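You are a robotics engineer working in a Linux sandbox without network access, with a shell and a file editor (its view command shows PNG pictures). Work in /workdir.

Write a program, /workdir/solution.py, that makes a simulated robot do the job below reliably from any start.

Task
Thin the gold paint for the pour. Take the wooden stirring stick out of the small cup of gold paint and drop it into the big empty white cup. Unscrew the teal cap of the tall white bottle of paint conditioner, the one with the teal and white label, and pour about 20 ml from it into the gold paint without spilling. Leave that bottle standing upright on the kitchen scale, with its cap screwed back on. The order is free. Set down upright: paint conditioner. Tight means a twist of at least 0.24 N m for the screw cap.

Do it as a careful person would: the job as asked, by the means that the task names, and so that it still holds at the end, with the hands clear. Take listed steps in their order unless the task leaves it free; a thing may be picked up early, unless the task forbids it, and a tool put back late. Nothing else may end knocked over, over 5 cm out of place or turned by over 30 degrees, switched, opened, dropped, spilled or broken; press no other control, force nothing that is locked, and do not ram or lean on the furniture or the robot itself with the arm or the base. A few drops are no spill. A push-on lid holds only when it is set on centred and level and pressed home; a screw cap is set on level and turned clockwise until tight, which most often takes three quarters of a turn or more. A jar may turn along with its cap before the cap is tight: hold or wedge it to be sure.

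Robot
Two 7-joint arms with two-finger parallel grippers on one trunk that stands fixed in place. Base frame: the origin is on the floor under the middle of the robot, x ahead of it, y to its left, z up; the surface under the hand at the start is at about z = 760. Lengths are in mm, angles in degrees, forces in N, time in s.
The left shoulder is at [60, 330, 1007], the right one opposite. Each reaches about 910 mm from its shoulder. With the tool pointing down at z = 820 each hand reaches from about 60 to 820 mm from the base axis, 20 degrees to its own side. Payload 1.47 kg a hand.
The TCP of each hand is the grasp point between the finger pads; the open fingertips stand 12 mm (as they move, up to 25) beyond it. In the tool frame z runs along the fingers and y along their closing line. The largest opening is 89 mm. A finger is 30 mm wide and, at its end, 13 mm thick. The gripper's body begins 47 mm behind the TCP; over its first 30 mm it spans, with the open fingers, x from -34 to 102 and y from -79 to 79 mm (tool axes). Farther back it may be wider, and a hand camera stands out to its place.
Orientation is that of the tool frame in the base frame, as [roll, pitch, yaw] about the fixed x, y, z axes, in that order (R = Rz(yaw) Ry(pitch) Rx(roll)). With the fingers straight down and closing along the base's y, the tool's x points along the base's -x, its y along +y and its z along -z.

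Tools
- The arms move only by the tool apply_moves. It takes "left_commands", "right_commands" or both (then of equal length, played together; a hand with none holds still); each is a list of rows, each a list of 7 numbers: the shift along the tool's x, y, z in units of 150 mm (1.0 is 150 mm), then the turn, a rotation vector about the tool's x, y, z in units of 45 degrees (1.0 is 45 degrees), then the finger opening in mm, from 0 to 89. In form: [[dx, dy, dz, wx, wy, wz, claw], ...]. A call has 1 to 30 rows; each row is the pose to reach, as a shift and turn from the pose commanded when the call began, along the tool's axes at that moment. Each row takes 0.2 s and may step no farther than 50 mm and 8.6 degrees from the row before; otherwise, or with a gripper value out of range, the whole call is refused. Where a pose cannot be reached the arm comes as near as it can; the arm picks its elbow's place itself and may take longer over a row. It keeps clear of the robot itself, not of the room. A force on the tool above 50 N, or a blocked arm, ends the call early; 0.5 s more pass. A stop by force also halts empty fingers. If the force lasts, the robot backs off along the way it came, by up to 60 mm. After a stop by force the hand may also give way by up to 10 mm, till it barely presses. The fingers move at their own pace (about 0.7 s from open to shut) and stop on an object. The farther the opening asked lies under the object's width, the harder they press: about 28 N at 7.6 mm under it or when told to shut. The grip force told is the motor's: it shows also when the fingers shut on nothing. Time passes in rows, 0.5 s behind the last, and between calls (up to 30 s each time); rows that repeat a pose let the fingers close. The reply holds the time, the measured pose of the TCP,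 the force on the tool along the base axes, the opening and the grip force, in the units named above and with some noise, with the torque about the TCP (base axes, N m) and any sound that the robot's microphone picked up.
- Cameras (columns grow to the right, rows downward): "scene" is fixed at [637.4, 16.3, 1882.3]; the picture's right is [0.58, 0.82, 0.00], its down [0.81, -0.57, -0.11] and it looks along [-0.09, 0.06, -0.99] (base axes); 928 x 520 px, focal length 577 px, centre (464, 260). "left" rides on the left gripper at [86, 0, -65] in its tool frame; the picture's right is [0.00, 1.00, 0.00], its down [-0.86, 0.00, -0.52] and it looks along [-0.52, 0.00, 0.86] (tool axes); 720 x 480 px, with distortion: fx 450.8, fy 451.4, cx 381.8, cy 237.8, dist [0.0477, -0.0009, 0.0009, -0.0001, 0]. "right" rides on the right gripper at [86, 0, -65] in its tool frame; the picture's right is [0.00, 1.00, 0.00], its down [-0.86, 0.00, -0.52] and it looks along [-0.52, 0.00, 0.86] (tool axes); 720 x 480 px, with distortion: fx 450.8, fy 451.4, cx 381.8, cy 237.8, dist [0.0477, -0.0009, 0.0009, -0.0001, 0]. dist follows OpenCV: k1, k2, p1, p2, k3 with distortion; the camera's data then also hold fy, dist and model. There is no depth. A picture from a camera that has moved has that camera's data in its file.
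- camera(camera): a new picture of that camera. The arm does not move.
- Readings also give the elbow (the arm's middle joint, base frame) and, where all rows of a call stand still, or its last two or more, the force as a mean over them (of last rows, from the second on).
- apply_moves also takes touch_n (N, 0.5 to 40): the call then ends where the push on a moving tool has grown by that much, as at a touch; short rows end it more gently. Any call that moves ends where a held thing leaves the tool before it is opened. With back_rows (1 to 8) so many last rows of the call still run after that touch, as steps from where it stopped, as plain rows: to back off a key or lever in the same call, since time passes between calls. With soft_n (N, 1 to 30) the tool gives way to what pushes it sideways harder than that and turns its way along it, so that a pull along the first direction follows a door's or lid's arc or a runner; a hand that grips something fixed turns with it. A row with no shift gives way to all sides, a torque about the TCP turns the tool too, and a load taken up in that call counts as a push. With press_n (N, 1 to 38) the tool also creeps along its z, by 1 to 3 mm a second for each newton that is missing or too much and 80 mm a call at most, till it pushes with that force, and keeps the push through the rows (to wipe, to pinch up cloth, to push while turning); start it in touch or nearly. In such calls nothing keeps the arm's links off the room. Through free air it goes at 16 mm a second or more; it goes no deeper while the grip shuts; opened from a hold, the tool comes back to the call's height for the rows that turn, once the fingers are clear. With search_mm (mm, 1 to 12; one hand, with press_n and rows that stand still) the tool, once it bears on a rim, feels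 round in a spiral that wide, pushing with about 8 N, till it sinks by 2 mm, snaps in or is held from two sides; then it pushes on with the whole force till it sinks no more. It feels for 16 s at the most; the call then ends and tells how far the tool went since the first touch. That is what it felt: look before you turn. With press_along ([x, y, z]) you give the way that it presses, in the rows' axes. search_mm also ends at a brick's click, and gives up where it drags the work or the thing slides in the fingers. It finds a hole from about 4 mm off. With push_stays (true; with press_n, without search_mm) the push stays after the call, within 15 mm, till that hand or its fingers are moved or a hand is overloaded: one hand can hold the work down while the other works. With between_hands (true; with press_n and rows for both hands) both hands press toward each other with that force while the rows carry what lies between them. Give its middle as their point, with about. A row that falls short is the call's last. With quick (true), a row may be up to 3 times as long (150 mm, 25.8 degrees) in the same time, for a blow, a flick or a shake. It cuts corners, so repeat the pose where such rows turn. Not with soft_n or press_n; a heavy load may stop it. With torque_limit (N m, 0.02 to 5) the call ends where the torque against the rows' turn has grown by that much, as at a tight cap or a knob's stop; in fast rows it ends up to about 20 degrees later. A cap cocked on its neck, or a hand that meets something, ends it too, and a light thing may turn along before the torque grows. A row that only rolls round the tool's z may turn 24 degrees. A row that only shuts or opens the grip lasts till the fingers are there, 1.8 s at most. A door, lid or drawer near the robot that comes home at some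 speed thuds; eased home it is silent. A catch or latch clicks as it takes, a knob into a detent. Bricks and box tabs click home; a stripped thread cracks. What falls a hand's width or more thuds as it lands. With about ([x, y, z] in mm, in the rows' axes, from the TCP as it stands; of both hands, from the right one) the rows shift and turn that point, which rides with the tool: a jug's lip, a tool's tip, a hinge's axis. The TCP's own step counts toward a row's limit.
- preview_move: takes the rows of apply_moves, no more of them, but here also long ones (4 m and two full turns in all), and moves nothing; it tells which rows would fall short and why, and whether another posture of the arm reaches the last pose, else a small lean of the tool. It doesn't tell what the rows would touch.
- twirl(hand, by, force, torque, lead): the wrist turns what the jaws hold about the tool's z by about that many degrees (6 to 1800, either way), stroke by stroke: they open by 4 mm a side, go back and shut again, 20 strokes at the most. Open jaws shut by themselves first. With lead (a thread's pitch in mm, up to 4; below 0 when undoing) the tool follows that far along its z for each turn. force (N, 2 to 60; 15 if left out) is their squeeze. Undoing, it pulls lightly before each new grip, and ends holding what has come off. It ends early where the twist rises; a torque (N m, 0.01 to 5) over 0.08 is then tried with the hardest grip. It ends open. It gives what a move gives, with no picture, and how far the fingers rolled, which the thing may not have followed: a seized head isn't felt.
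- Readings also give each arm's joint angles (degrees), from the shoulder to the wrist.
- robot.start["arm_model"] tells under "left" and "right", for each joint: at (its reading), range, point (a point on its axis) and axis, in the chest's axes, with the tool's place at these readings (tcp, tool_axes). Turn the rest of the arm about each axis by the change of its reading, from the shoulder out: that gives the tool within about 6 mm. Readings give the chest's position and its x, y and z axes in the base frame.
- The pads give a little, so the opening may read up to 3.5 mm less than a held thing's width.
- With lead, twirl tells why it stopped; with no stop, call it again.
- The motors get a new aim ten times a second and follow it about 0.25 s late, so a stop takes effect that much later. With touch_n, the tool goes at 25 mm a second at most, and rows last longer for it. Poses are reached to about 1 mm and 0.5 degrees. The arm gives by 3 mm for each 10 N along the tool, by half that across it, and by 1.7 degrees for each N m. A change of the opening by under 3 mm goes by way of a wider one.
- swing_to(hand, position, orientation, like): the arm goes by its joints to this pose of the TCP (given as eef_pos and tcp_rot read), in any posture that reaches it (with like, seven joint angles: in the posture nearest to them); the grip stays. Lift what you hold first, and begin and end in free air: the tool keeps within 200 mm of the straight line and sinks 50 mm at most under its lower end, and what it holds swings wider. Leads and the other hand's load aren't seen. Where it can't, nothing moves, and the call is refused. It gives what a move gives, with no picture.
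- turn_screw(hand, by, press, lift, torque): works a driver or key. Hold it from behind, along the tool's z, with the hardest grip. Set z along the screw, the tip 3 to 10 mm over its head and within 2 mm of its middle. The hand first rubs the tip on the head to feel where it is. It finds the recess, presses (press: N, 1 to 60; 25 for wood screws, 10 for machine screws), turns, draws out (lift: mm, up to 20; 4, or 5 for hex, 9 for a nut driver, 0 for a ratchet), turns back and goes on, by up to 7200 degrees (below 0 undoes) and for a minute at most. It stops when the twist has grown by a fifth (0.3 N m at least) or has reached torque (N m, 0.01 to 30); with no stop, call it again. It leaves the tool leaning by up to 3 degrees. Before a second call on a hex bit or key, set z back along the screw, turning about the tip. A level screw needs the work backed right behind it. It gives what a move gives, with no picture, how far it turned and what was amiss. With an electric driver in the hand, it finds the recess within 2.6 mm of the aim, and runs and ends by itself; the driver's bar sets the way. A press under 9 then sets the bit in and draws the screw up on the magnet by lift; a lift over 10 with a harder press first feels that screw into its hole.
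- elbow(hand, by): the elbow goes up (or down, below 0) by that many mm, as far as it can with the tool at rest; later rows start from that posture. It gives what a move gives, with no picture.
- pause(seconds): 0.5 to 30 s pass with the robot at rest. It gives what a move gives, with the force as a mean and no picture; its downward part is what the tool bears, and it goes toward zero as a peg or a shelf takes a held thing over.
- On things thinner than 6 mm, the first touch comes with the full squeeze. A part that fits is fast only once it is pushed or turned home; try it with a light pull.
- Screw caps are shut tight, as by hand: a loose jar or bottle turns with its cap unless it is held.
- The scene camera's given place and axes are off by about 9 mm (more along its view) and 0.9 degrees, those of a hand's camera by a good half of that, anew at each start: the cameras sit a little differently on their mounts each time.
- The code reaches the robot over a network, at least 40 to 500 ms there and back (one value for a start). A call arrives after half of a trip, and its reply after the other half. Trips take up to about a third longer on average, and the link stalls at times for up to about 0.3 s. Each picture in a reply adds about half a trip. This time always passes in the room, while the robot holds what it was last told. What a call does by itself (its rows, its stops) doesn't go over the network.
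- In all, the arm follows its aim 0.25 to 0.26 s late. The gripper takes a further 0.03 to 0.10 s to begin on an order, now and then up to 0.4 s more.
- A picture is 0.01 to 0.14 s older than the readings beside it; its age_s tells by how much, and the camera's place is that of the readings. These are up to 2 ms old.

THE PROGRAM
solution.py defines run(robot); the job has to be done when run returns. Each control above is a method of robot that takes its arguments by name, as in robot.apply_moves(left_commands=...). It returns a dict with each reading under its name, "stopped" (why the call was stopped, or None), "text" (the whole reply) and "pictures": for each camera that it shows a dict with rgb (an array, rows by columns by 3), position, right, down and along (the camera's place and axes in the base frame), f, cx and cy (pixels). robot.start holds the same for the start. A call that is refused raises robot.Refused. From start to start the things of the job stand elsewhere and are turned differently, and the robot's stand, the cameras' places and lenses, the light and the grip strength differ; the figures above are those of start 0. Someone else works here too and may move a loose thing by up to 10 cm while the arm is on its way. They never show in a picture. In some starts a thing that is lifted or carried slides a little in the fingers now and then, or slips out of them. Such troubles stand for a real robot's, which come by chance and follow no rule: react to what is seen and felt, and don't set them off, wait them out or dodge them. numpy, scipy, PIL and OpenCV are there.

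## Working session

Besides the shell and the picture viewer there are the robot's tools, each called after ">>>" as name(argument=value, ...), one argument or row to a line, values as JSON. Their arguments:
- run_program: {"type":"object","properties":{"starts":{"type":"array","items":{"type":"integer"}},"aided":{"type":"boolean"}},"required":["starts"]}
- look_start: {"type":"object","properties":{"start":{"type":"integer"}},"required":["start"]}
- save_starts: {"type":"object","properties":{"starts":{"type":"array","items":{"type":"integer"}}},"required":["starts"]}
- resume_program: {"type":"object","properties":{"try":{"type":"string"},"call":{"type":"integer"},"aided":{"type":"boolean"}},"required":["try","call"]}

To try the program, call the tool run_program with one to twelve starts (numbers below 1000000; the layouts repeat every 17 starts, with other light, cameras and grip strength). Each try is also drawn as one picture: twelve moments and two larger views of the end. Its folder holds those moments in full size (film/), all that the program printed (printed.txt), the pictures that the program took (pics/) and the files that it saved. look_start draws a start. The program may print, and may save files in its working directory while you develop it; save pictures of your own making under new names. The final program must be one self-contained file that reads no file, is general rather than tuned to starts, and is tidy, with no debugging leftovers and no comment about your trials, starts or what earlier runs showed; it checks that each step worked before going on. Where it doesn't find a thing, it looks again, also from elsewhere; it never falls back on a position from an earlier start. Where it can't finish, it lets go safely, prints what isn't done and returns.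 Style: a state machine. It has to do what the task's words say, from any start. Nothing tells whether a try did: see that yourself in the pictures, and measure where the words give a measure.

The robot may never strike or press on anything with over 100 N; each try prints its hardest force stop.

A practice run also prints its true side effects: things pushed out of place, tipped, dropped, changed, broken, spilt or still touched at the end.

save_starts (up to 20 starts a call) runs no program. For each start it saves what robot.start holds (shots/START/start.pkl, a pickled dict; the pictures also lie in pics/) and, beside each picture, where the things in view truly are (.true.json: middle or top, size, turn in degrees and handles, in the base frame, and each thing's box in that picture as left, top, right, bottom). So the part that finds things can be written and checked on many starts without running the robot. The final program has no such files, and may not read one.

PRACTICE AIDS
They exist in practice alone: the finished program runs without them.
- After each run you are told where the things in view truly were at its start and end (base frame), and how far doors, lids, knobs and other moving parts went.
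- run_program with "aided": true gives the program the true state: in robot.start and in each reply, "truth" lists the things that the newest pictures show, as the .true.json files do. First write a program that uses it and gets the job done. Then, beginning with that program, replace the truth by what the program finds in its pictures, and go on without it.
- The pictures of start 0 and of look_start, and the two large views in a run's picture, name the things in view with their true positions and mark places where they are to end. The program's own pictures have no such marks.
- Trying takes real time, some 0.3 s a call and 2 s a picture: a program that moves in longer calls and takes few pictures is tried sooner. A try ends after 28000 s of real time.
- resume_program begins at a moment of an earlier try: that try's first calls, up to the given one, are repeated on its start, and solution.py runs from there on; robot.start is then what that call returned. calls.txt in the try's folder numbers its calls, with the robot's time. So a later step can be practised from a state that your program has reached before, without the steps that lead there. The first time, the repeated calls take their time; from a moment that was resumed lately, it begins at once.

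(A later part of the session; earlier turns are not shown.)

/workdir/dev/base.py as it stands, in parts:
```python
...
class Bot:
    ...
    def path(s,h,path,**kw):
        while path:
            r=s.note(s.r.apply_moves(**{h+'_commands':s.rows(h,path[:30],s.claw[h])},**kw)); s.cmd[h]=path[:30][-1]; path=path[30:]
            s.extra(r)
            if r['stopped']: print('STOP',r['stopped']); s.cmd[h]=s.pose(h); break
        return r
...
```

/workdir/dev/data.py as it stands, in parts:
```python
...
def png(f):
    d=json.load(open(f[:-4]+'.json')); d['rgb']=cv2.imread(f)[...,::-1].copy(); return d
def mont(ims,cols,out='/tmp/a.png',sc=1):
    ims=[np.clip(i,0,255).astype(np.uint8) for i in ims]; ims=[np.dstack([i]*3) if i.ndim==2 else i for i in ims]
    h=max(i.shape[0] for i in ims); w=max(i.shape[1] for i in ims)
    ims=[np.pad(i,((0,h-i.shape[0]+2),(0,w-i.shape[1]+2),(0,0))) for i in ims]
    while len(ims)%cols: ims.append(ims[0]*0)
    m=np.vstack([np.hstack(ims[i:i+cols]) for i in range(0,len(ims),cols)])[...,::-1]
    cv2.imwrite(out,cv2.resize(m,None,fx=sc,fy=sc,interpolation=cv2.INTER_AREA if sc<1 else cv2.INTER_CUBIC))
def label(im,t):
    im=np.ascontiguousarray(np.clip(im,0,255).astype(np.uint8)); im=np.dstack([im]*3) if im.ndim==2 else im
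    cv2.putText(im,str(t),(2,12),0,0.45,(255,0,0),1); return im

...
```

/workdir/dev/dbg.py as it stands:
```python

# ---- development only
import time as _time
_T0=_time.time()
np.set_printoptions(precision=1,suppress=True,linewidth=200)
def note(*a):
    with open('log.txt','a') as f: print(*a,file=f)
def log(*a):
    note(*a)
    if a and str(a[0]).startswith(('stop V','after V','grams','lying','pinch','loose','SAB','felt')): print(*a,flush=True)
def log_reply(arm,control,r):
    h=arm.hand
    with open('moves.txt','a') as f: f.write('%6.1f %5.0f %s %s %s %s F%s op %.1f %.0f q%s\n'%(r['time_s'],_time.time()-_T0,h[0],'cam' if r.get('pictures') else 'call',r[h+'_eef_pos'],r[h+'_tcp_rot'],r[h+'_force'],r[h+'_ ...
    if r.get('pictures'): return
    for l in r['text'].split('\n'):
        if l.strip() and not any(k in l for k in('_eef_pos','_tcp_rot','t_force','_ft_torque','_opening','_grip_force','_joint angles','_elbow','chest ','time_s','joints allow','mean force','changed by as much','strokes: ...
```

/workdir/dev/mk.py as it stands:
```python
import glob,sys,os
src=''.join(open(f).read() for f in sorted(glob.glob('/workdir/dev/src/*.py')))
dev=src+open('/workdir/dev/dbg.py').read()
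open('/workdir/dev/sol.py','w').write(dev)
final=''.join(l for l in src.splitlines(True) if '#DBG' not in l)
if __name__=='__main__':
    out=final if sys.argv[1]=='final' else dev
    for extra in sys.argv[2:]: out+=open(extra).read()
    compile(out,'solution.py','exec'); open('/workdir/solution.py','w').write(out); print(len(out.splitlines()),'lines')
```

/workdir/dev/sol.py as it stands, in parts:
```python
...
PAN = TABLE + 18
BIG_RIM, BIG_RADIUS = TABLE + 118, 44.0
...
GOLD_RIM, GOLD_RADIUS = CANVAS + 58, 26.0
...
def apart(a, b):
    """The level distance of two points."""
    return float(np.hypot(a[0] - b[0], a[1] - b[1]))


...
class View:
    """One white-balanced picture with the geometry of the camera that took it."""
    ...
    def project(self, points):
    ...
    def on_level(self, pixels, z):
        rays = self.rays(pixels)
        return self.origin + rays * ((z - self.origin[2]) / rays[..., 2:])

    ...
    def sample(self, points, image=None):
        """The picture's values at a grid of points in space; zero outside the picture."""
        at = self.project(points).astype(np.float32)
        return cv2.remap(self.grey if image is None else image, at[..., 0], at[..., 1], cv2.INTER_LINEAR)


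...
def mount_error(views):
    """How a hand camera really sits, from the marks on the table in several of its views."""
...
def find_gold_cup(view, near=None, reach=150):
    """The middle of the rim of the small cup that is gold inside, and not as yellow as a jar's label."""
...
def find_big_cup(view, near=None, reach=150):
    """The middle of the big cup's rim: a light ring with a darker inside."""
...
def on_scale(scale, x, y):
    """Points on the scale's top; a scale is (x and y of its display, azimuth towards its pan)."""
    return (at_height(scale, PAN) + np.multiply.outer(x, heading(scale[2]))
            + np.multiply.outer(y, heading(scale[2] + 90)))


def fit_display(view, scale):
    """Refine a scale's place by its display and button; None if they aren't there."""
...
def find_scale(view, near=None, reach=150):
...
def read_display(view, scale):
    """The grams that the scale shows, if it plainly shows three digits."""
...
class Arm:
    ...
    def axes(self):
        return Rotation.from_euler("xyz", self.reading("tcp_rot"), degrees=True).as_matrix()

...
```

>>> run_program(
  starts=[510,511,512,513,514,515,516,517,518,519,520,521],
)

```text
start 510: the program ran to its end; ended at 492 s after 264 calls; force stops 0; side effects: none; picture: runs/032_start510/film.png
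truly, at the start (base frame, mm): gold stirring stick middle [860.0, 72.0, 852.0], turned -145.0 degrees; big cup middle [385.0, -171.0, 819.0], turned 158.0 degrees; paint conditioner bottle middle [485.0, 176.0, 869.0], turned 9.0 degrees; gold paint cup middle [874.0, 82.0, 829.0], turned -90.0 degrees; kitchen scale pan top [538.0, 20.0, 778.0], turned -90.0 degrees; screw cap middle [485.0, 176.0, 973.0], turned 9.0 degrees; kitchen scale tare button middle [434.0, -35.0, 779.0], slid to -0.0 (shut 0.0, open 2.0); kitchen scale middle [520.0, 20.0, 769.0], turned -90.0 degrees
truly, at the end (base frame, mm): gold stirring stick middle [368.0, -180.0, 818.0], turned -155.0 degrees; big cup middle [385.0, -171.0, 819.0], turned 158.0 degrees; paint conditioner bottle middle [537.0, 21.0, 887.0], turned 40.0 degrees; gold paint cup middle [874.0, 82.0, 829.0], turned -90.0 degrees; screw cap middle [537.0, 21.0, 991.0], turned 37.0 degrees; kitchen scale tare button middle [434.0, -35.0, 779.0], slid to -0.0 (shut 0.0, open 2.0); kitchen scale middle [520.0, 20.0, 769.0], turned -90.0 degrees
truly, parts that move: kitchen scale tare button slides from 0 (shut) to 2 (open) mm: -0 at the start, -0 to -0 on the way, -0 at the end; gold paint flip lid turns from 0 (shut) to 150 (open) degrees: -0 at the start, -0 to -0 on the way, -0 at the end; hair dryer switch slides from 0 (shut) to 20 (open) mm: -0 at the start, -0 to -0 on the way, -0 at the end
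Done, with 20 ml poured.

start 511: the program ran to its end; ended at 476 s after 259 calls; force stops 0; side effects: none; picture: runs/032_start511/film.png
truly, at the start (base frame, mm): gold stirring stick middle [810.0, 22.0, 852.0], turned -145.0 degrees; big cup middle [419.0, -191.0, 819.0], turned 103.0 degrees; paint conditioner bottle middle [375.0, 363.0, 869.0], turned 2.0 degrees; gold paint cup middle [824.0, 32.0, 829.0], turned -90.0 degrees; kitchen scale pan top [488.0, -30.0, 778.0], turned -90.0 degrees; screw cap middle [375.0, 363.0, 973.0], turned 2.0 degrees; small cup middle [615.0, -525.0, 789.0], turned -90.0 degrees
truly, at the end (base frame, mm): gold stirring stick middle [417.0, -192.0, 821.0], turned 171.0 degrees; big cup middle [419.0, -191.0, 819.0], turned 103.0 degrees; paint conditioner bottle middle [487.0, -27.0, 887.0], turned 0.0 degrees; gold paint cup middle [824.0, 32.0, 829.0], turned -90.0 degrees; screw cap middle [487.0, -27.0, 991.0], turned 1.0 degrees; kitchen scale tare button middle [384.0, -85.0, 779.0], slid to -0.0 (shut 0.0, open 2.0); kitchen scale middle [470.0, -30.0, 769.0], turned -90.0 degrees
truly, parts that move: kitchen scale tare button slides from 0 (shut) to 2 (open) mm: -0 at the start, -0 to -0 on the way, -0 at the end; gold paint flip lid turns from 0 (shut) to 150 (open) degrees: -0 at the start, -0 to -0 on the way, -0 at the end; hair dryer switch slides from 0 (shut) to 20 (open) mm: -0 at the start, -0 to -0 on the way, -0 at the end
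Done, with 19 ml poured.

start 512: the program ran to its end; ended at 438 s after 258 calls; force stops 0; side effects: none; picture: runs/032_start512/film.png
truly, at the start (base frame, mm): gold stirring stick middle [810.0, 22.0, 852.0], turned -145.0 degrees; big cup middle [601.0, -331.0, 819.0], turned -11.0 degrees; paint conditioner bottle middle [429.0, 348.0, 869.0], turned 68.0 degrees; gold paint cup middle [824.0, 32.0, 829.0], turned -90.0 degrees; kitchen scale pan top [488.0, -30.0, 778.0], turned -90.0 degrees; screw cap middle [429.0, 348.0, 973.0], turned 68.0 degrees; kitchen scale tare button middle [384.0, -85.0, 779.0], slid to -0.0 (shut 0.0, open 2.0); kitchen scale middle [470.0, -30.0, 769.0], turned -90.0 degrees
truly, at the end (base frame, mm): big cup middle [601.0, -331.0, 819.0], turned -11.0 degrees; paint conditioner bottle middle [489.0, -29.0, 887.0], turned 70.0 degrees; gold paint cup middle [824.0, 32.0, 829.0], turned -90.0 degrees; screw cap middle [489.0, -29.0, 991.0], turned -112.0 degrees; kitchen scale tare button middle [384.0, -85.0, 779.0], slid to -0.0 (shut 0.0, open 2.0); kitchen scale middle [470.0, -30.0, 769.0], turned -90.0 degrees
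truly, parts that move: kitchen scale tare button slides from 0 (shut) to 2 (open) mm: -0 at the start, -0 to -0 on the way, -0 at the end; gold paint flip lid turns from 0 (shut) to 150 (open) degrees: -0 at the start, -0 to -0 on the way, -0 at the end; hair dryer switch slides from 0 (shut) to 20 (open) mm: -0 at the start, -0 to -0 on the way, -0 at the end
Done, with 21 ml poured.

start 513: the program ran to its end; ended at 464 s after 285 calls; force stops 0; side effects: none; picture: runs/032_start513/film.png
truly, at the start (base frame, mm): gold stirring stick middle [760.0, 23.0, 852.0], turned -145.0 degrees; big cup middle [501.0, -423.0, 819.0], turned -117.0 degrees; paint conditioner bottle middle [412.0, 171.0, 869.0], turned 154.0 degrees; gold paint cup middle [774.0, 32.0, 829.0], turned -90.0 degrees; kitchen scale pan top [438.0, -30.0, 778.0], turned -90.0 degrees; screw cap middle [412.0, 171.0, 973.0], turned 154.0 degrees; kitchen scale tare button middle [334.0, -85.0, 779.0], slid to -0.0 (shut 0.0, open 2.0); kitchen scale middle [420.0, -30.0, 769.0], turned -90.0 degrees
truly, at the end (base frame, mm): big cup middle [501.0, -423.0, 819.0], turned -117.0 degrees; paint conditioner bottle middle [438.0, -22.0, 887.0], turned -171.0 degrees; gold paint cup middle [774.0, 32.0, 829.0], turned -90.0 degrees; screw cap middle [438.0, -22.0, 991.0], turned -179.0 degrees; kitchen scale tare button middle [334.0, -85.0, 779.0], slid to -0.0 (shut 0.0, open 2.0); kitchen scale middle [420.0, -30.0, 769.0], turned -90.0 degrees
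truly, parts that move: kitchen scale tare button slides from 0 (shut) to 2 (open) mm: -0 at the start, -0 to -0 on the way, -0 at the end; gold paint flip lid turns from 0 (shut) to 150 (open) degrees: -0 at the start, -0 to -0 on the way, -0 at the end; hair dryer switch slides from 0 (shut) to 20 (open) mm: -0 at the start, -0 to -0 on the way, -0 at the end
screw_on: the cap has slid in the fingers
Done, with 19 ml poured.

start 514: the program ran to its end; ended at 450 s after 258 calls; force stops 0; side effects: none; picture: runs/032_start514/film.png
truly, at the start (base frame, mm): gold stirring stick middle [810.0, 22.0, 852.0], turned -145.0 degrees; big cup middle [557.0, -330.0, 819.0], turned -179.0 degrees; paint conditioner bottle middle [375.0, 260.0, 869.0], turned -146.0 degrees; gold paint cup middle [824.0, 32.0, 829.0], turned -90.0 degrees; kitchen scale pan top [488.0, -30.0, 778.0], turned -90.0 degrees; screw cap middle [375.0, 260.0, 973.0], turned -146.0 degrees; kitchen scale tare button middle [384.0, -85.0, 779.0], slid to -0.0 (shut 0.0, open 2.0); kitchen scale middle [470.0, -30.0, 769.0], turned -90.0 degrees
truly, at the end (base frame, mm): gold stirring stick middle [573.0, -333.0, 817.0], turned -10.0 degrees; big cup middle [557.0, -330.0, 819.0], turned -179.0 degrees; paint conditioner bottle middle [489.0, -29.0, 887.0], turned -136.0 degrees; gold paint cup middle [824.0, 32.0, 829.0], turned -90.0 degrees; screw cap middle [489.0, -29.0, 991.0], turned 46.0 degrees; kitchen scale tare button middle [384.0, -85.0, 779.0], slid to -0.0 (shut 0.0, open 2.0); kitchen scale middle [470.0, -30.0, 769.0], turned -90.0 degrees
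truly, parts that move: kitchen scale tare button slides from 0 (shut) to 2 (open) mm: -0 at the start, -0 to -0 on the way, -0 at the end; gold paint flip lid turns from 0 (shut) to 150 (open) degrees: -0 at the start, -0 to -0 on the way, -0 at the end; hair dryer switch slides from 0 (shut) to 20 (open) mm: -0 at the start, -0 to -0 on the way, -0 at the end
Done, with 20 ml poured.

start 515: the program ran to its end; ended at 529 s after 266 calls; force stops 0; side effects: none; picture: runs/032_start515/film.png
truly, at the start (base frame, mm): gold stirring stick middle [760.0, 23.0, 852.0], turned -145.0 degrees; big cup middle [438.0, -271.0, 819.0], turned 146.0 degrees; paint conditioner bottle middle [339.0, 156.0, 869.0], turned -44.0 degrees; gold paint cup middle [774.0, 32.0, 829.0], turned -90.0 degrees; kitchen scale pan top [438.0, -30.0, 778.0], turned -90.0 degrees; screw cap middle [339.0, 156.0, 973.0], turned -44.0 degrees; kitchen scale tare button middle [334.0, -85.0, 779.0], slid to -0.0 (shut 0.0, open 2.0); kitchen scale middle [420.0, -30.0, 769.0], turned -90.0 degrees
truly, at the end (base frame, mm): big cup middle [438.0, -271.0, 819.0], turned 146.0 degrees; paint conditioner bottle middle [440.0, -34.0, 887.0], turned -21.0 degrees; gold paint cup middle [773.0, 32.0, 829.0], turned -90.0 degrees; screw cap middle [440.0, -34.0, 991.0], turned -14.0 degrees; kitchen scale tare button middle [334.0, -85.0, 779.0], slid to -0.0 (shut 0.0, open 2.0); kitchen scale middle [420.0, -30.0, 769.0], turned -90.0 degrees
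truly, parts that move: kitchen scale tare button slides from 0 (shut) to 2 (open) mm: -0 at the start, -0 to -0 on the way, -0 at the end; gold paint flip lid turns from 0 (shut) to 150 (open) degrees: -0 at the start, -0 to -0 on the way, -0 at the end; hair dryer switch slides from 0 (shut) to 20 (open) mm: -0 at the start, -0 to -0 on the way, -0 at the end
Done, with 19 ml poured.

start 516: the program ran to its end; ended at 448 s after 252 calls; force stops 0; side effects: none; picture: runs/032_start516/film.png
truly, at the start (base frame, mm): gold stirring stick middle [810.0, 22.0, 852.0], turned -145.0 degrees; big cup middle [566.0, -343.0, 819.0], turned 62.0 degrees; paint conditioner bottle middle [339.0, 163.0, 869.0], turned 123.0 degrees; gold paint cup middle [824.0, 32.0, 829.0], turned -90.0 degrees; kitchen scale pan top [488.0, -30.0, 778.0], turned -90.0 degrees; screw cap middle [339.0, 163.0, 973.0], turned 123.0 degrees; kitchen scale tare button middle [384.0, -85.0, 779.0], slid to -0.0 (shut 0.0, open 2.0); kitchen scale middle [470.0, -30.0, 769.0], turned -90.0 degrees
truly, at the end (base frame, mm): gold stirring stick middle [586.0, -345.0, 818.0], turned -1.0 degrees; big cup middle [566.0, -343.0, 819.0], turned 62.0 degrees; paint conditioner bottle middle [487.0, -30.0, 887.0], turned 157.0 degrees; gold paint cup middle [824.0, 32.0, 829.0], turned -90.0 degrees; screw cap middle [487.0, -30.0, 991.0], turned 156.0 degrees; kitchen scale tare button middle [384.0, -85.0, 779.0], slid to -0.0 (shut 0.0, open 2.0); kitchen scale middle [470.0, -30.0, 769.0], turned -90.0 degrees
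truly, parts that move: kitchen scale tare button slides from 0 (shut) to 2 (open) mm: -0 at the start, -0 to -0 on the way, -0 at the end; gold paint flip lid turns from 0 (shut) to 150 (open) degrees: -0 at the start, -0 to -0 on the way, -0 at the end; hair dryer switch slides from 0 (shut) to 20 (open) mm: -0 at the start, -0 to -0 on the way, -0 at the end
Done, with 20 ml poured.

start 517: the program ran to its end; ended at 413 s after 265 calls; force stops 0; side effects: none; picture: runs/032_start517/film.png
truly, at the start (base frame, mm): gold stirring stick middle [860.0, 22.0, 852.0], turned -145.0 degrees; big cup middle [602.0, -368.0, 819.0], turned 20.0 degrees; paint conditioner bottle middle [541.0, 209.0, 869.0], turned 178.0 degrees; gold paint cup middle [874.0, 32.0, 829.0], turned -90.0 degrees; kitchen scale pan top [538.0, -30.0, 778.0], turned -90.0 degrees; screw cap middle [541.0, 209.0, 973.0], turned 178.0 degrees; kitchen scale tare button middle [434.0, -85.0, 779.0], slid to -0.0 (shut 0.0, open 2.0); kitchen scale middle [520.0, -30.0, 769.0], turned -90.0 degrees
truly, at the end (base frame, mm): gold stirring stick middle [599.0, -371.0, 821.0], turned -16.0 degrees; big cup middle [602.0, -368.0, 819.0], turned 20.0 degrees; paint conditioner bottle middle [539.0, -29.0, 887.0], turned -163.0 degrees; gold paint cup middle [874.0, 32.0, 829.0], turned -90.0 degrees; screw cap middle [539.0, -29.0, 991.0], turned 27.0 degrees; kitchen scale tare button middle [434.0, -85.0, 779.0], slid to -0.0 (shut 0.0, open 2.0); kitchen scale middle [520.0, -30.0, 769.0], turned -90.0 degrees
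truly, parts that move: kitchen scale tare button slides from 0 (shut) to 2 (open) mm: -0 at the start, -0 to -0 on the way, -0 at the end; gold paint flip lid turns from 0 (shut) to 150 (open) degrees: -0 at the start, -0 to -0 on the way, -0 at the end; hair dryer switch slides from 0 (shut) to 20 (open) mm: -0 at the start, -0 to -0 on the way, -0 at the end
screw_on: the cap has slid in the fingers
Done, with 21 ml poured.

start 518: the program ran to its end; ended at 466 s after 261 calls; force stops 0; side effects: none; picture: runs/032_start518/film.png
truly, at the start (base frame, mm): gold stirring stick middle [810.0, 73.0, 852.0], turned -145.0 degrees; big cup middle [503.0, -326.0, 819.0], turned -7.0 degrees; paint conditioner bottle middle [367.0, 233.0, 869.0], turned -69.0 degrees; gold paint cup middle [824.0, 82.0, 829.0], turned -90.0 degrees; kitchen scale pan top [488.0, 20.0, 778.0], turned -90.0 degrees; screw cap middle [367.0, 233.0, 973.0], turned -69.0 degrees; kitchen scale tare button middle [384.0, -35.0, 779.0], slid to -0.0 (shut 0.0, open 2.0); kitchen scale middle [470.0, 20.0, 769.0], turned -90.0 degrees
truly, at the end (base frame, mm): gold stirring stick middle [483.0, -328.0, 818.0], turned -179.0 degrees; big cup middle [503.0, -326.0, 819.0], turned -7.0 degrees; paint conditioner bottle middle [488.0, 21.0, 887.0], turned -42.0 degrees; gold paint cup middle [824.0, 82.0, 829.0], turned -90.0 degrees; screw cap middle [488.0, 21.0, 991.0], turned -40.0 degrees; kitchen scale tare button middle [384.0, -35.0, 779.0], slid to -0.0 (shut 0.0, open 2.0); kitchen scale middle [470.0, 20.0, 769.0], turned -90.0 degrees
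truly, parts that move: kitchen scale tare button slides from 0 (shut) to 2 (open) mm: -0 at the start, -0 to -0 on the way, -0 at the end; gold paint flip lid turns from 0 (shut) to 150 (open) degrees: -0 at the start, -0 to -0 on the way, -0 at the end; hair dryer switch slides from 0 (shut) to 20 (open) mm: -0 at the start, -0 to -0 on the way, -0 at the end
Done, with 20 ml poured.

start 519: the program ran to its end; ended at 512 s after 247 calls; force stops 0; side effects: none; picture: runs/032_start519/film.png
truly, at the start (base frame, mm): gold stirring stick middle [810.0, 72.0, 852.0], turned -145.0 degrees; big cup middle [428.0, -185.0, 819.0], turned 82.0 degrees; paint conditioner bottle middle [403.0, 320.0, 869.0], turned -78.0 degrees; gold paint cup middle [824.0, 82.0, 829.0], turned -90.0 degrees; kitchen scale pan top [488.0, 20.0, 778.0], turned -90.0 degrees; screw cap middle [403.0, 320.0, 973.0], turned -78.0 degrees
truly, at the end (base frame, mm): gold stirring stick middle [427.0, -187.0, 821.0], turned 106.0 degrees; big cup middle [428.0, -185.0, 819.0], turned 82.0 degrees; paint conditioner bottle middle [488.0, 22.0, 887.0], turned -71.0 degrees; gold paint cup middle [824.0, 82.0, 829.0], turned -90.0 degrees; screw cap middle [488.0, 22.0, 991.0], turned -70.0 degrees; kitchen scale tare button middle [384.0, -35.0, 779.0], slid to -0.0 (shut 0.0, open 2.0); kitchen scale middle [470.0, 20.0, 769.0], turned -90.0 degrees
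truly, parts that move: kitchen scale tare button slides from 0 (shut) to 2 (open) mm: -0 at the start, -0 to -0 on the way, -0 at the end; gold paint flip lid turns from 0 (shut) to 150 (open) degrees: -0 at the start, -0 to -0 on the way, -0 at the end; hair dryer switch slides from 0 (shut) to 20 (open) mm: -0 at the start, -0 to -0 on the way, -0 at the end
Done, with 20 ml poured.

start 520: the program ran to its end; ended at 484 s after 256 calls; force stops 0; side effects: none; picture: runs/032_start520/film.png
truly, at the start (base frame, mm): gold stirring stick middle [810.0, 22.0, 852.0], turned -145.0 degrees; big cup middle [470.0, -286.0, 819.0], turned -24.0 degrees; paint conditioner bottle middle [417.0, 395.0, 869.0], turned 119.0 degrees; gold paint cup middle [824.0, 32.0, 829.0], turned -90.0 degrees; kitchen scale pan top [488.0, -30.0, 778.0], turned -90.0 degrees; screw cap middle [417.0, 395.0, 973.0], turned 119.0 degrees; small cup middle [615.0, -525.0, 789.0], turned -90.0 degrees; small cup middle [650.0, -610.0, 789.0], turned -90.0 degrees
truly, at the end (base frame, mm): gold stirring stick middle [471.0, -287.0, 821.0], turned 106.0 degrees; big cup middle [470.0, -286.0, 819.0], turned -24.0 degrees; paint conditioner bottle middle [489.0, -29.0, 887.0], turned 108.0 degrees; gold paint cup middle [824.0, 32.0, 829.0], turned -90.0 degrees; screw cap middle [489.0, -29.0, 991.0], turned 114.0 degrees; kitchen scale tare button middle [384.0, -85.0, 779.0], slid to -0.0 (shut 0.0, open 2.0); kitchen scale middle [470.0, -30.0, 769.0], turned -90.0 degrees
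truly, parts that move: kitchen scale tare button slides from 0 (shut) to 2 (open) mm: -0 at the start, -0 to -0 on the way, -0 at the end; gold paint flip lid turns from 0 (shut) to 150 (open) degrees: -0 at the start, -0 to -0 on the way, -0 at the end; hair dryer switch slides from 0 (shut) to 20 (open) mm: -0 at the start, -0 to -0 on the way, -0 at the end
Done, with 20 ml poured.

start 521: the program ran to its end; ended at 488 s after 251 calls; force stops 0; side effects: none; picture: runs/032_start521/film.png
truly, at the start (base frame, mm): gold stirring stick middle [860.0, -28.0, 852.0], turned -145.0 degrees; big cup middle [628.0, -464.0, 819.0], turned -109.0 degrees; paint conditioner bottle middle [415.0, 273.0, 869.0], turned 79.0 degrees; gold paint cup middle [874.0, -18.0, 829.0], turned -90.0 degrees; kitchen scale pan top [538.0, -80.0, 778.0], turned -90.0 degrees; screw cap middle [415.0, 273.0, 973.0], turned 79.0 degrees; kitchen scale tare button middle [434.0, -135.0, 779.0], slid to -0.0 (shut 0.0, open 2.0)
truly, at the end (base frame, mm): big cup middle [628.0, -464.0, 819.0], turned -109.0 degrees; paint conditioner bottle middle [538.0, -80.0, 887.0], turned 92.0 degrees; gold paint cup middle [874.0, -18.0, 829.0], turned -90.0 degrees; screw cap middle [538.0, -80.0, 991.0], turned -85.0 degrees; kitchen scale tare button middle [434.0, -135.0, 779.0], slid to -0.0 (shut 0.0, open 2.0); kitchen scale middle [520.0, -80.0, 769.0], turned -90.0 degrees
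truly, parts that move: kitchen scale tare button slides from 0 (shut) to 2 (open) mm: -0 at the start, -0 to -0 on the way, -0 at the end; gold paint flip lid turns from 0 (shut) to 150 (open) degrees: -0 at the start, -0 to -0 on the way, -0 at the end; hair dryer switch slides from 0 (shut) to 20 (open) mm: -0 at the start, -0 to -0 on the way, -0 at the end
Done, with 20 ml poured.
```

>>> run_program(
  starts=[522,523,524,525,526],
)

```text
start 522: the program ran to its end; ended at 426 s after 249 calls; force stops 0; side effects: none; picture: runs/033_start522/film.png
truly, at the start (base frame, mm): gold stirring stick middle [860.0, 23.0, 852.0], turned -145.0 degrees; big cup middle [484.0, -251.0, 819.0], turned -134.0 degrees; paint conditioner bottle middle [545.0, 171.0, 869.0], turned 127.0 degrees; gold paint cup middle [874.0, 32.0, 829.0], turned -90.0 degrees; kitchen scale pan top [538.0, -30.0, 778.0], turned -90.0 degrees; screw cap middle [545.0, 171.0, 973.0], turned 127.0 degrees; kitchen scale tare button middle [434.0, -85.0, 779.0], slid to -0.0 (shut 0.0, open 2.0); kitchen scale middle [520.0, -30.0, 769.0], turned -90.0 degrees
truly, at the end (base frame, mm): gold stirring stick middle [465.0, -257.0, 818.0], turned -169.0 degrees; big cup middle [484.0, -251.0, 819.0], turned -134.0 degrees; paint conditioner bottle middle [538.0, -30.0, 887.0], turned 154.0 degrees; gold paint cup middle [874.0, 32.0, 829.0], turned -90.0 degrees; screw cap middle [538.0, -30.0, 991.0], turned 153.0 degrees; kitchen scale tare button middle [434.0, -85.0, 779.0], slid to -0.0 (shut 0.0, open 2.0); kitchen scale middle [520.0, -30.0, 769.0], turned -90.0 degrees
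truly, parts that move: kitchen scale tare button slides from 0 (shut) to 2 (open) mm: -0 at the start, -0 to -0 on the way, -0 at the end; gold paint flip lid turns from 0 (shut) to 150 (open) degrees: -0 at the start, -0 to -0 on the way, -0 at the end; hair dryer switch slides from 0 (shut) to 20 (open) mm: -0 at the start, -0 to -0 on the way, -0 at the end
Done, with 19 ml poured.

start 523: the program ran to its end; ended at 488 s after 263 calls; force stops 0; side effects: none; picture: runs/033_start523/film.png
truly, at the start (base frame, mm): gold stirring stick middle [810.0, -28.0, 852.0], turned -145.0 degrees; big cup middle [442.0, -358.0, 819.0], turned 25.0 degrees; paint conditioner bottle middle [378.0, 172.0, 869.0], turned -148.0 degrees; gold paint cup middle [824.0, -18.0, 829.0], turned -90.0 degrees; kitchen scale pan top [488.0, -80.0, 778.0], turned -90.0 degrees; screw cap middle [378.0, 172.0, 973.0], turned -148.0 degrees; kitchen scale middle [470.0, -80.0, 769.0], turned -90.0 degrees; kitchen scale tare button middle [384.0, -135.0, 779.0], slid to -0.0 (shut 0.0, open 2.0)
truly, at the end (base frame, mm): gold stirring stick middle [442.0, -359.0, 821.0], turned 101.0 degrees; big cup middle [442.0, -358.0, 819.0], turned 25.0 degrees; paint conditioner bottle middle [486.0, -76.0, 887.0], turned -119.0 degrees; gold paint cup middle [824.0, -18.0, 829.0], turned -90.0 degrees; screw cap middle [486.0, -76.0, 991.0], turned -120.0 degrees; kitchen scale tare button middle [384.0, -135.0, 779.0], slid to -0.0 (shut 0.0, open 2.0); kitchen scale middle [470.0, -80.0, 769.0], turned -90.0 degrees
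truly, parts that move: kitchen scale tare button slides from 0 (shut) to 2 (open) mm: -0 at the start, -0 to -0 on the way, -0 at the end; gold paint flip lid turns from 0 (shut) to 150 (open) degrees: -0 at the start, -0 to -0 on the way, -0 at the end; hair dryer switch slides from 0 (shut) to 20 (open) mm: -0 at the start, -0 to -0 on the way, -0 at the end
Done, with 21 ml poured.

start 524: the program ran to its end; ended at 471 s after 256 calls; force stops 0; side effects: none; picture: runs/033_start524/film.png
truly, at the start (base frame, mm): gold stirring stick middle [860.0, 72.0, 852.0], turned -145.0 degrees; big cup middle [590.0, -133.0, 819.0], turned -103.0 degrees; paint conditioner bottle middle [443.0, 420.0, 869.0], turned -79.0 degrees; gold paint cup middle [874.0, 82.0, 829.0], turned -90.0 degrees; kitchen scale pan top [538.0, 20.0, 778.0], turned -90.0 degrees; screw cap middle [443.0, 420.0, 973.0], turned -79.0 degrees; small cup middle [665.0, -475.0, 789.0], turned -90.0 degrees
truly, at the end (base frame, mm): gold stirring stick middle [609.0, -128.0, 818.0], turned 25.0 degrees; big cup middle [590.0, -133.0, 819.0], turned -103.0 degrees; paint conditioner bottle middle [536.0, 23.0, 887.0], turned -75.0 degrees; gold paint cup middle [874.0, 82.0, 829.0], turned -90.0 degrees; screw cap middle [536.0, 23.0, 991.0], turned 88.0 degrees; kitchen scale tare button middle [434.0, -35.0, 779.0], slid to -0.0 (shut 0.0, open 2.0); kitchen scale middle [520.0, 20.0, 769.0], turned -90.0 degrees
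truly, parts that move: kitchen scale tare button slides from 0 (shut) to 2 (open) mm: -0 at the start, -0 to -0 on the way, -0 at the end; gold paint flip lid turns from 0 (shut) to 150 (open) degrees: -0 at the start, -0 to -0 on the way, -0 at the end; hair dryer switch slides from 0 (shut) to 20 (open) mm: -0 at the start, -0 to -0 on the way, -0 at the end
Done, with 19 ml poured.

start 525: the program ran to its end; ended at 387 s after 250 calls; force stops 0; side effects: none; picture: runs/033_start525/film.png
truly, at the start (base frame, mm): gold stirring stick middle [860.0, 73.0, 852.0], turned -145.0 degrees; big cup middle [502.0, -198.0, 819.0], turned 81.0 degrees; paint conditioner bottle middle [403.0, 189.0, 869.0], turned 26.0 degrees; gold paint cup middle [874.0, 82.0, 829.0], turned -90.0 degrees; kitchen scale pan top [538.0, 20.0, 778.0], turned -90.0 degrees; screw cap middle [403.0, 189.0, 973.0], turned 26.0 degrees; kitchen scale tare button middle [434.0, -35.0, 779.0], slid to -0.0 (shut 0.0, open 2.0); kitchen scale middle [520.0, 20.0, 769.0], turned -90.0 degrees
truly, at the end (base frame, mm): gold stirring stick middle [519.0, -194.0, 818.0], turned 17.0 degrees; big cup middle [502.0, -198.0, 819.0], turned 81.0 degrees; paint conditioner bottle middle [535.0, 24.0, 887.0], turned 50.0 degrees; gold paint cup middle [875.0, 82.0, 829.0], turned -90.0 degrees; screw cap middle [535.0, 24.0, 991.0], turned -124.0 degrees; kitchen scale tare button middle [434.0, -35.0, 779.0], slid to -0.0 (shut 0.0, open 2.0); kitchen scale middle [520.0, 20.0, 769.0], turned -90.0 degrees
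truly, parts that move: kitchen scale tare button slides from 0 (shut) to 2 (open) mm: -0 at the start, -0 to -0 on the way, -0 at the end; gold paint flip lid turns from 0 (shut) to 150 (open) degrees: -0 at the start, -0 to -0 on the way, -0 at the end; hair dryer switch slides from 0 (shut) to 20 (open) mm: -0 at the start, -0 to -0 on the way, -0 at the end
Done, with 20 ml poured.

start 526: the program ran to its end; ended at 430 s after 266 calls; force stops 0; side effects: none; picture: runs/033_start526/film.png
truly, at the start (base frame, mm): gold stirring stick middle [810.0, 23.0, 852.0], turned -145.0 degrees; big cup middle [480.0, -220.0, 819.0], turned -17.0 degrees; paint conditioner bottle middle [386.0, 250.0, 869.0], turned -62.0 degrees; gold paint cup middle [824.0, 32.0, 829.0], turned -90.0 degrees; kitchen scale pan top [488.0, -30.0, 778.0], turned -90.0 degrees; screw cap middle [386.0, 250.0, 973.0], turned -62.0 degrees; kitchen scale tare button middle [384.0, -85.0, 779.0], slid to -0.0 (shut 0.0, open 2.0); kitchen scale middle [470.0, -30.0, 769.0], turned -90.0 degrees
truly, at the end (base frame, mm): big cup middle [480.0, -220.0, 819.0], turned -17.0 degrees; paint conditioner bottle middle [491.0, -26.0, 887.0], turned -47.0 degrees; gold paint cup middle [824.0, 32.0, 829.0], turned -90.0 degrees; screw cap middle [491.0, -26.0, 991.0], turned -40.0 degrees; kitchen scale tare button middle [384.0, -85.0, 779.0], slid to -0.0 (shut 0.0, open 2.0); kitchen scale middle [470.0, -30.0, 769.0], turned -90.0 degrees
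truly, parts that move: kitchen scale tare button slides from 0 (shut) to 2 (open) mm: -0 at the start, -0 to -0 on the way, -0 at the end; gold paint flip lid turns from 0 (shut) to 150 (open) degrees: -0 at the start, -0 to -0 on the way, -0 at the end; hair dryer switch slides from 0 (shut) to 20 (open) mm: -0 at the start, -0 to -0 on the way, -0 at the end
Done, with 19 ml poured.
```

```bash
cd /workdir/dev; cat > t55.py <<'E'
from data import *
import mk; from sol import *
rows=[]
for d in sorted(sum([glob.glob('/workdir/runs/%s_*'%k) for k in sys.argv[1:]],[])):
    fs=sorted(glob.glob(d+'/pics/*_right.png')); m=mount_error([View(png(f)) for f in fs[:4]]); V=[View(png(f),m) for f in fs[4:]]
    crop=lambda v,p,r:cv2.resize(cv2.getRectSubPix(v.rgb,(2*r,2*r),tuple(map(float,v.project(p)))),(150,150))
    stick=None; faces=[]; cup=None; sc=None; last=None
    for i,v in enumerate(V):
        if cup is None: cup=find_gold_cup(v,v.on_level(v.centre,GOLD_RIM)); continue
        if sc is None:
            s=find_scale(v,v.on_level(v.centre,PAN),60) if i>=5 and v.axes[2,2]<-0.8 and abs(v.origin[2]-1097)<6 else None
            if s is None: 
                r=find_big_cup(v,v.on_level(v.centre,BIG_RIM),90)
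                if r is not None: stick=crop(v,r,95)
                continue
            sc=s
        if abs(v.origin[2]-1097)<6 and (s:=fit_display(v,sc)) is not None:
            g=read_display(v,s)
            if g:
                x,y=np.meshgrid(np.arange(15,-15,-.4),np.arange(30,-30,-.4),indexing='ij'); faces.append((g,v.sample(on_scale(s,x,y),v.rgb)[:75,:150]))
        elif apart(v.origin,cup)<150 and (c:=find_gold_cup(v,cup,20)) is not None: last=crop(v,c,110)
    before,after=faces[0],min(faces,key=lambda f:f[0]); print(os.path.basename(d),before[0],after[0],before[0]-after[0],'end',faces[-1][0])
    rows+=[label(stick,d[-3:]),np.vstack([before[1],after[1]]),last]
mont(rows,12)
E
python3 t55.py 032 033
```

```text
Traceback (most recent call last):
  File "/workdir/dev/t55.py", line 22, in <module>
    before,after=faces[0],min(faces,key=lambda f:f[0]); print(os.path.basename(d),before[0],after[0],before[0]-after[0],'end',faces[-1][0])
                 ~~~~~^^^
IndexError: list index out of range
```

View /tmp/a.png

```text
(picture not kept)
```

```bash
cd /workdir/dev; rm /tmp/a.png; sed -i 's/abs(v.origin\[2\]-1097)<6/abs(v.given[0][2]-1097)<6/g' t55.py; python3 t55.py 032 033; md5sum ../solution.py ../runs/03[23]*/solution.py | cut -c1-32 | uniq -c
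```

```text
032_start510 624 604 20 end 608
032_start511 624 605 19 end 609
032_start512 624 603 21 end 608
032_start513 624 605 19 end 609
032_start514 624 575 49 end 608
032_start515 624 605 19 end 609
032_start516 624 597 27 end 608
032_start517 624 586 38 end 608
032_start518 624 577 47 end 608
032_start519 624 604 20 end 608
032_start520 625 593 32 end 609
032_start521 624 602 22 end 608
033_start522 624 604 20 end 609
033_start523 624 599 25 end 607
033_start524 625 606 19 end 610
033_start525 624 567 57 end 608
033_start526 624 605 19 end 609
     18 19fb735c2d4b147c1b2dba7c3e3a2afc
```

View /tmp/a.png

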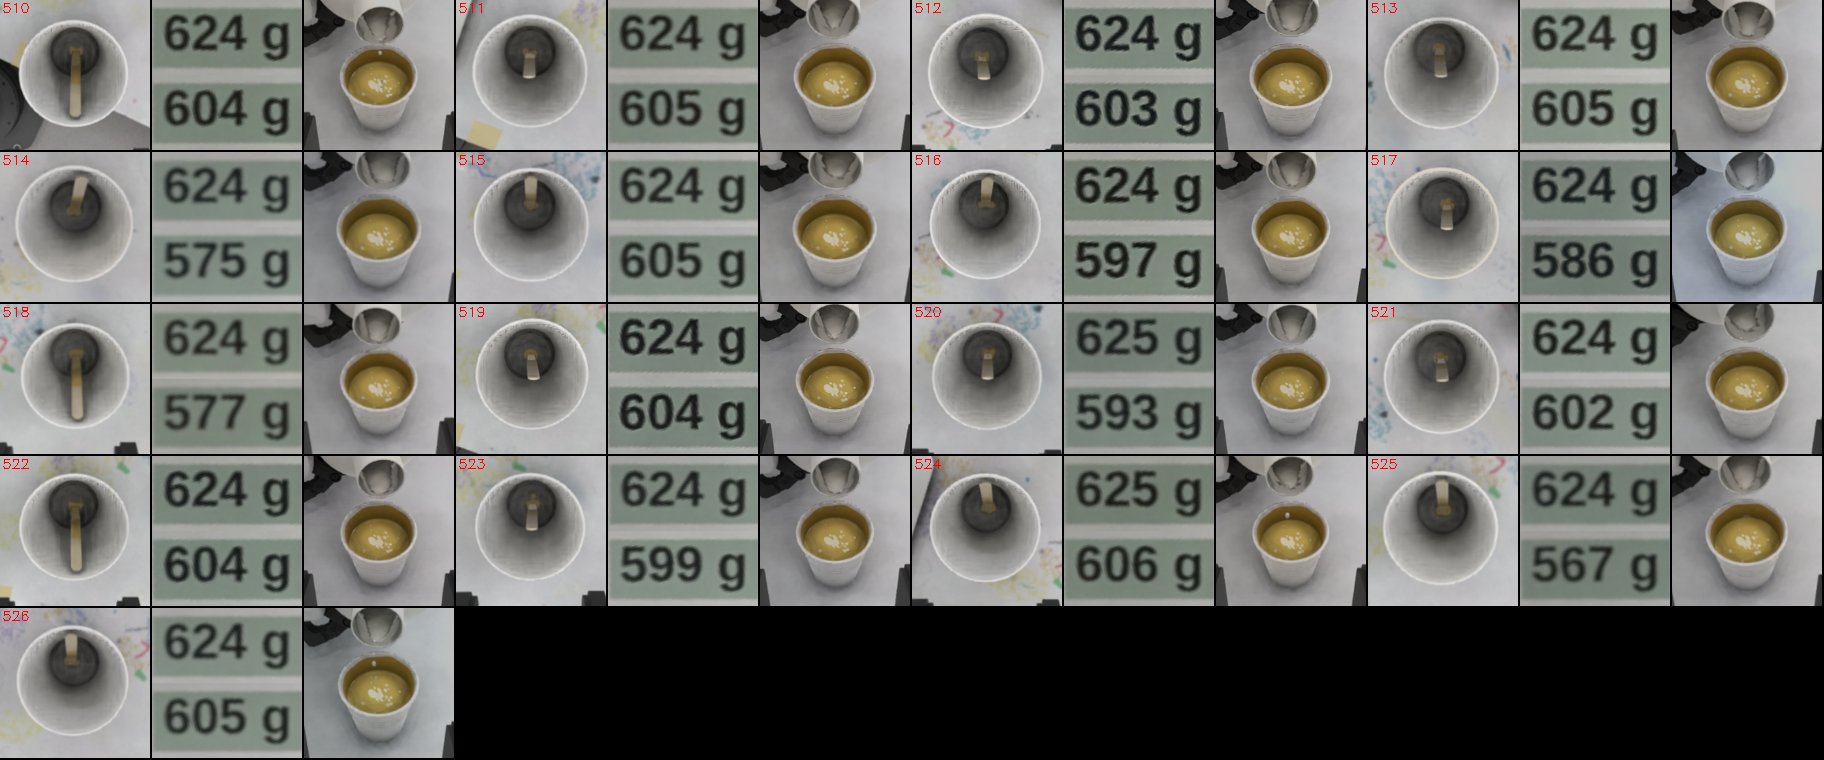

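```bash
cd /workdir/dev; sed -i "s/before,after=faces\[0\],min(faces,key=lambda f:f\[0\]); print(.*/before,after=faces[0],faces[2]; print(os.path.basename(d),[f[0] for f in faces])/; s/            if g:/            if g:\n                G.append(v)/; s/    stick=None; faces/    G=[]; stick=None; faces/" t55.py; sed -i "s/    rows+=.*/    if d[-3:] in('514','525'): rows+=[label(cv2.resize(v.rgb,(360,240)),d[-3:]+' %d'%f[0]) for v,f in list(zip(G,faces))[1:6]]/; s/mont(rows,12)/mont(rows,5)/" t55.py; python3 t55.py 032 033
```

```text
032_start510 [624, 624, 604, 604, 624, 608, 608]
032_start511 [624, 624, 605, 605, 611, 609, 609]
032_start512 [624, 624, 603, 603, 672, 608, 608]
032_start513 [624, 624, 605, 605, 643, 609, 609]
032_start514 [624, 624, 604, 604, 575, 608, 608]
032_start515 [624, 624, 605, 605, 659, 609, 609]
032_start516 [624, 624, 604, 604, 597, 608, 608]
032_start517 [624, 624, 603, 603, 586, 608, 608]
032_start518 [624, 624, 604, 604, 577, 608, 608]
032_start519 [624, 624, 604, 604, 610, 608, 608]
032_start520 [625, 625, 605, 605, 593, 609, 609]
032_start521 [624, 624, 604, 604, 602, 608, 608]
033_start522 [624, 624, 605, 605, 604, 609, 609]
033_start523 [624, 624, 603, 603, 599, 607, 607]
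033_start524 [625, 625, 606, 606, 614, 610, 610]
033_start525 [624, 624, 604, 604, 567, 608, 608]
033_start526 [624, 624, 605, 605, 613, 609, 609]
```

View /tmp/a.png

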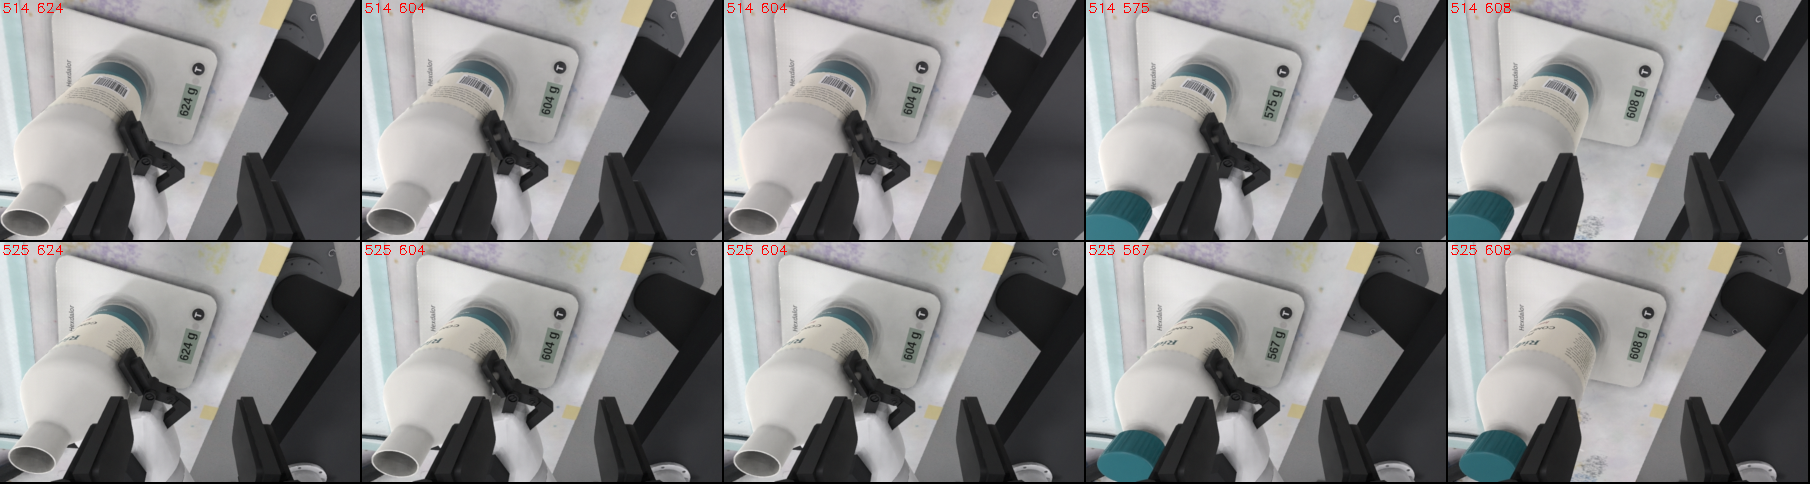

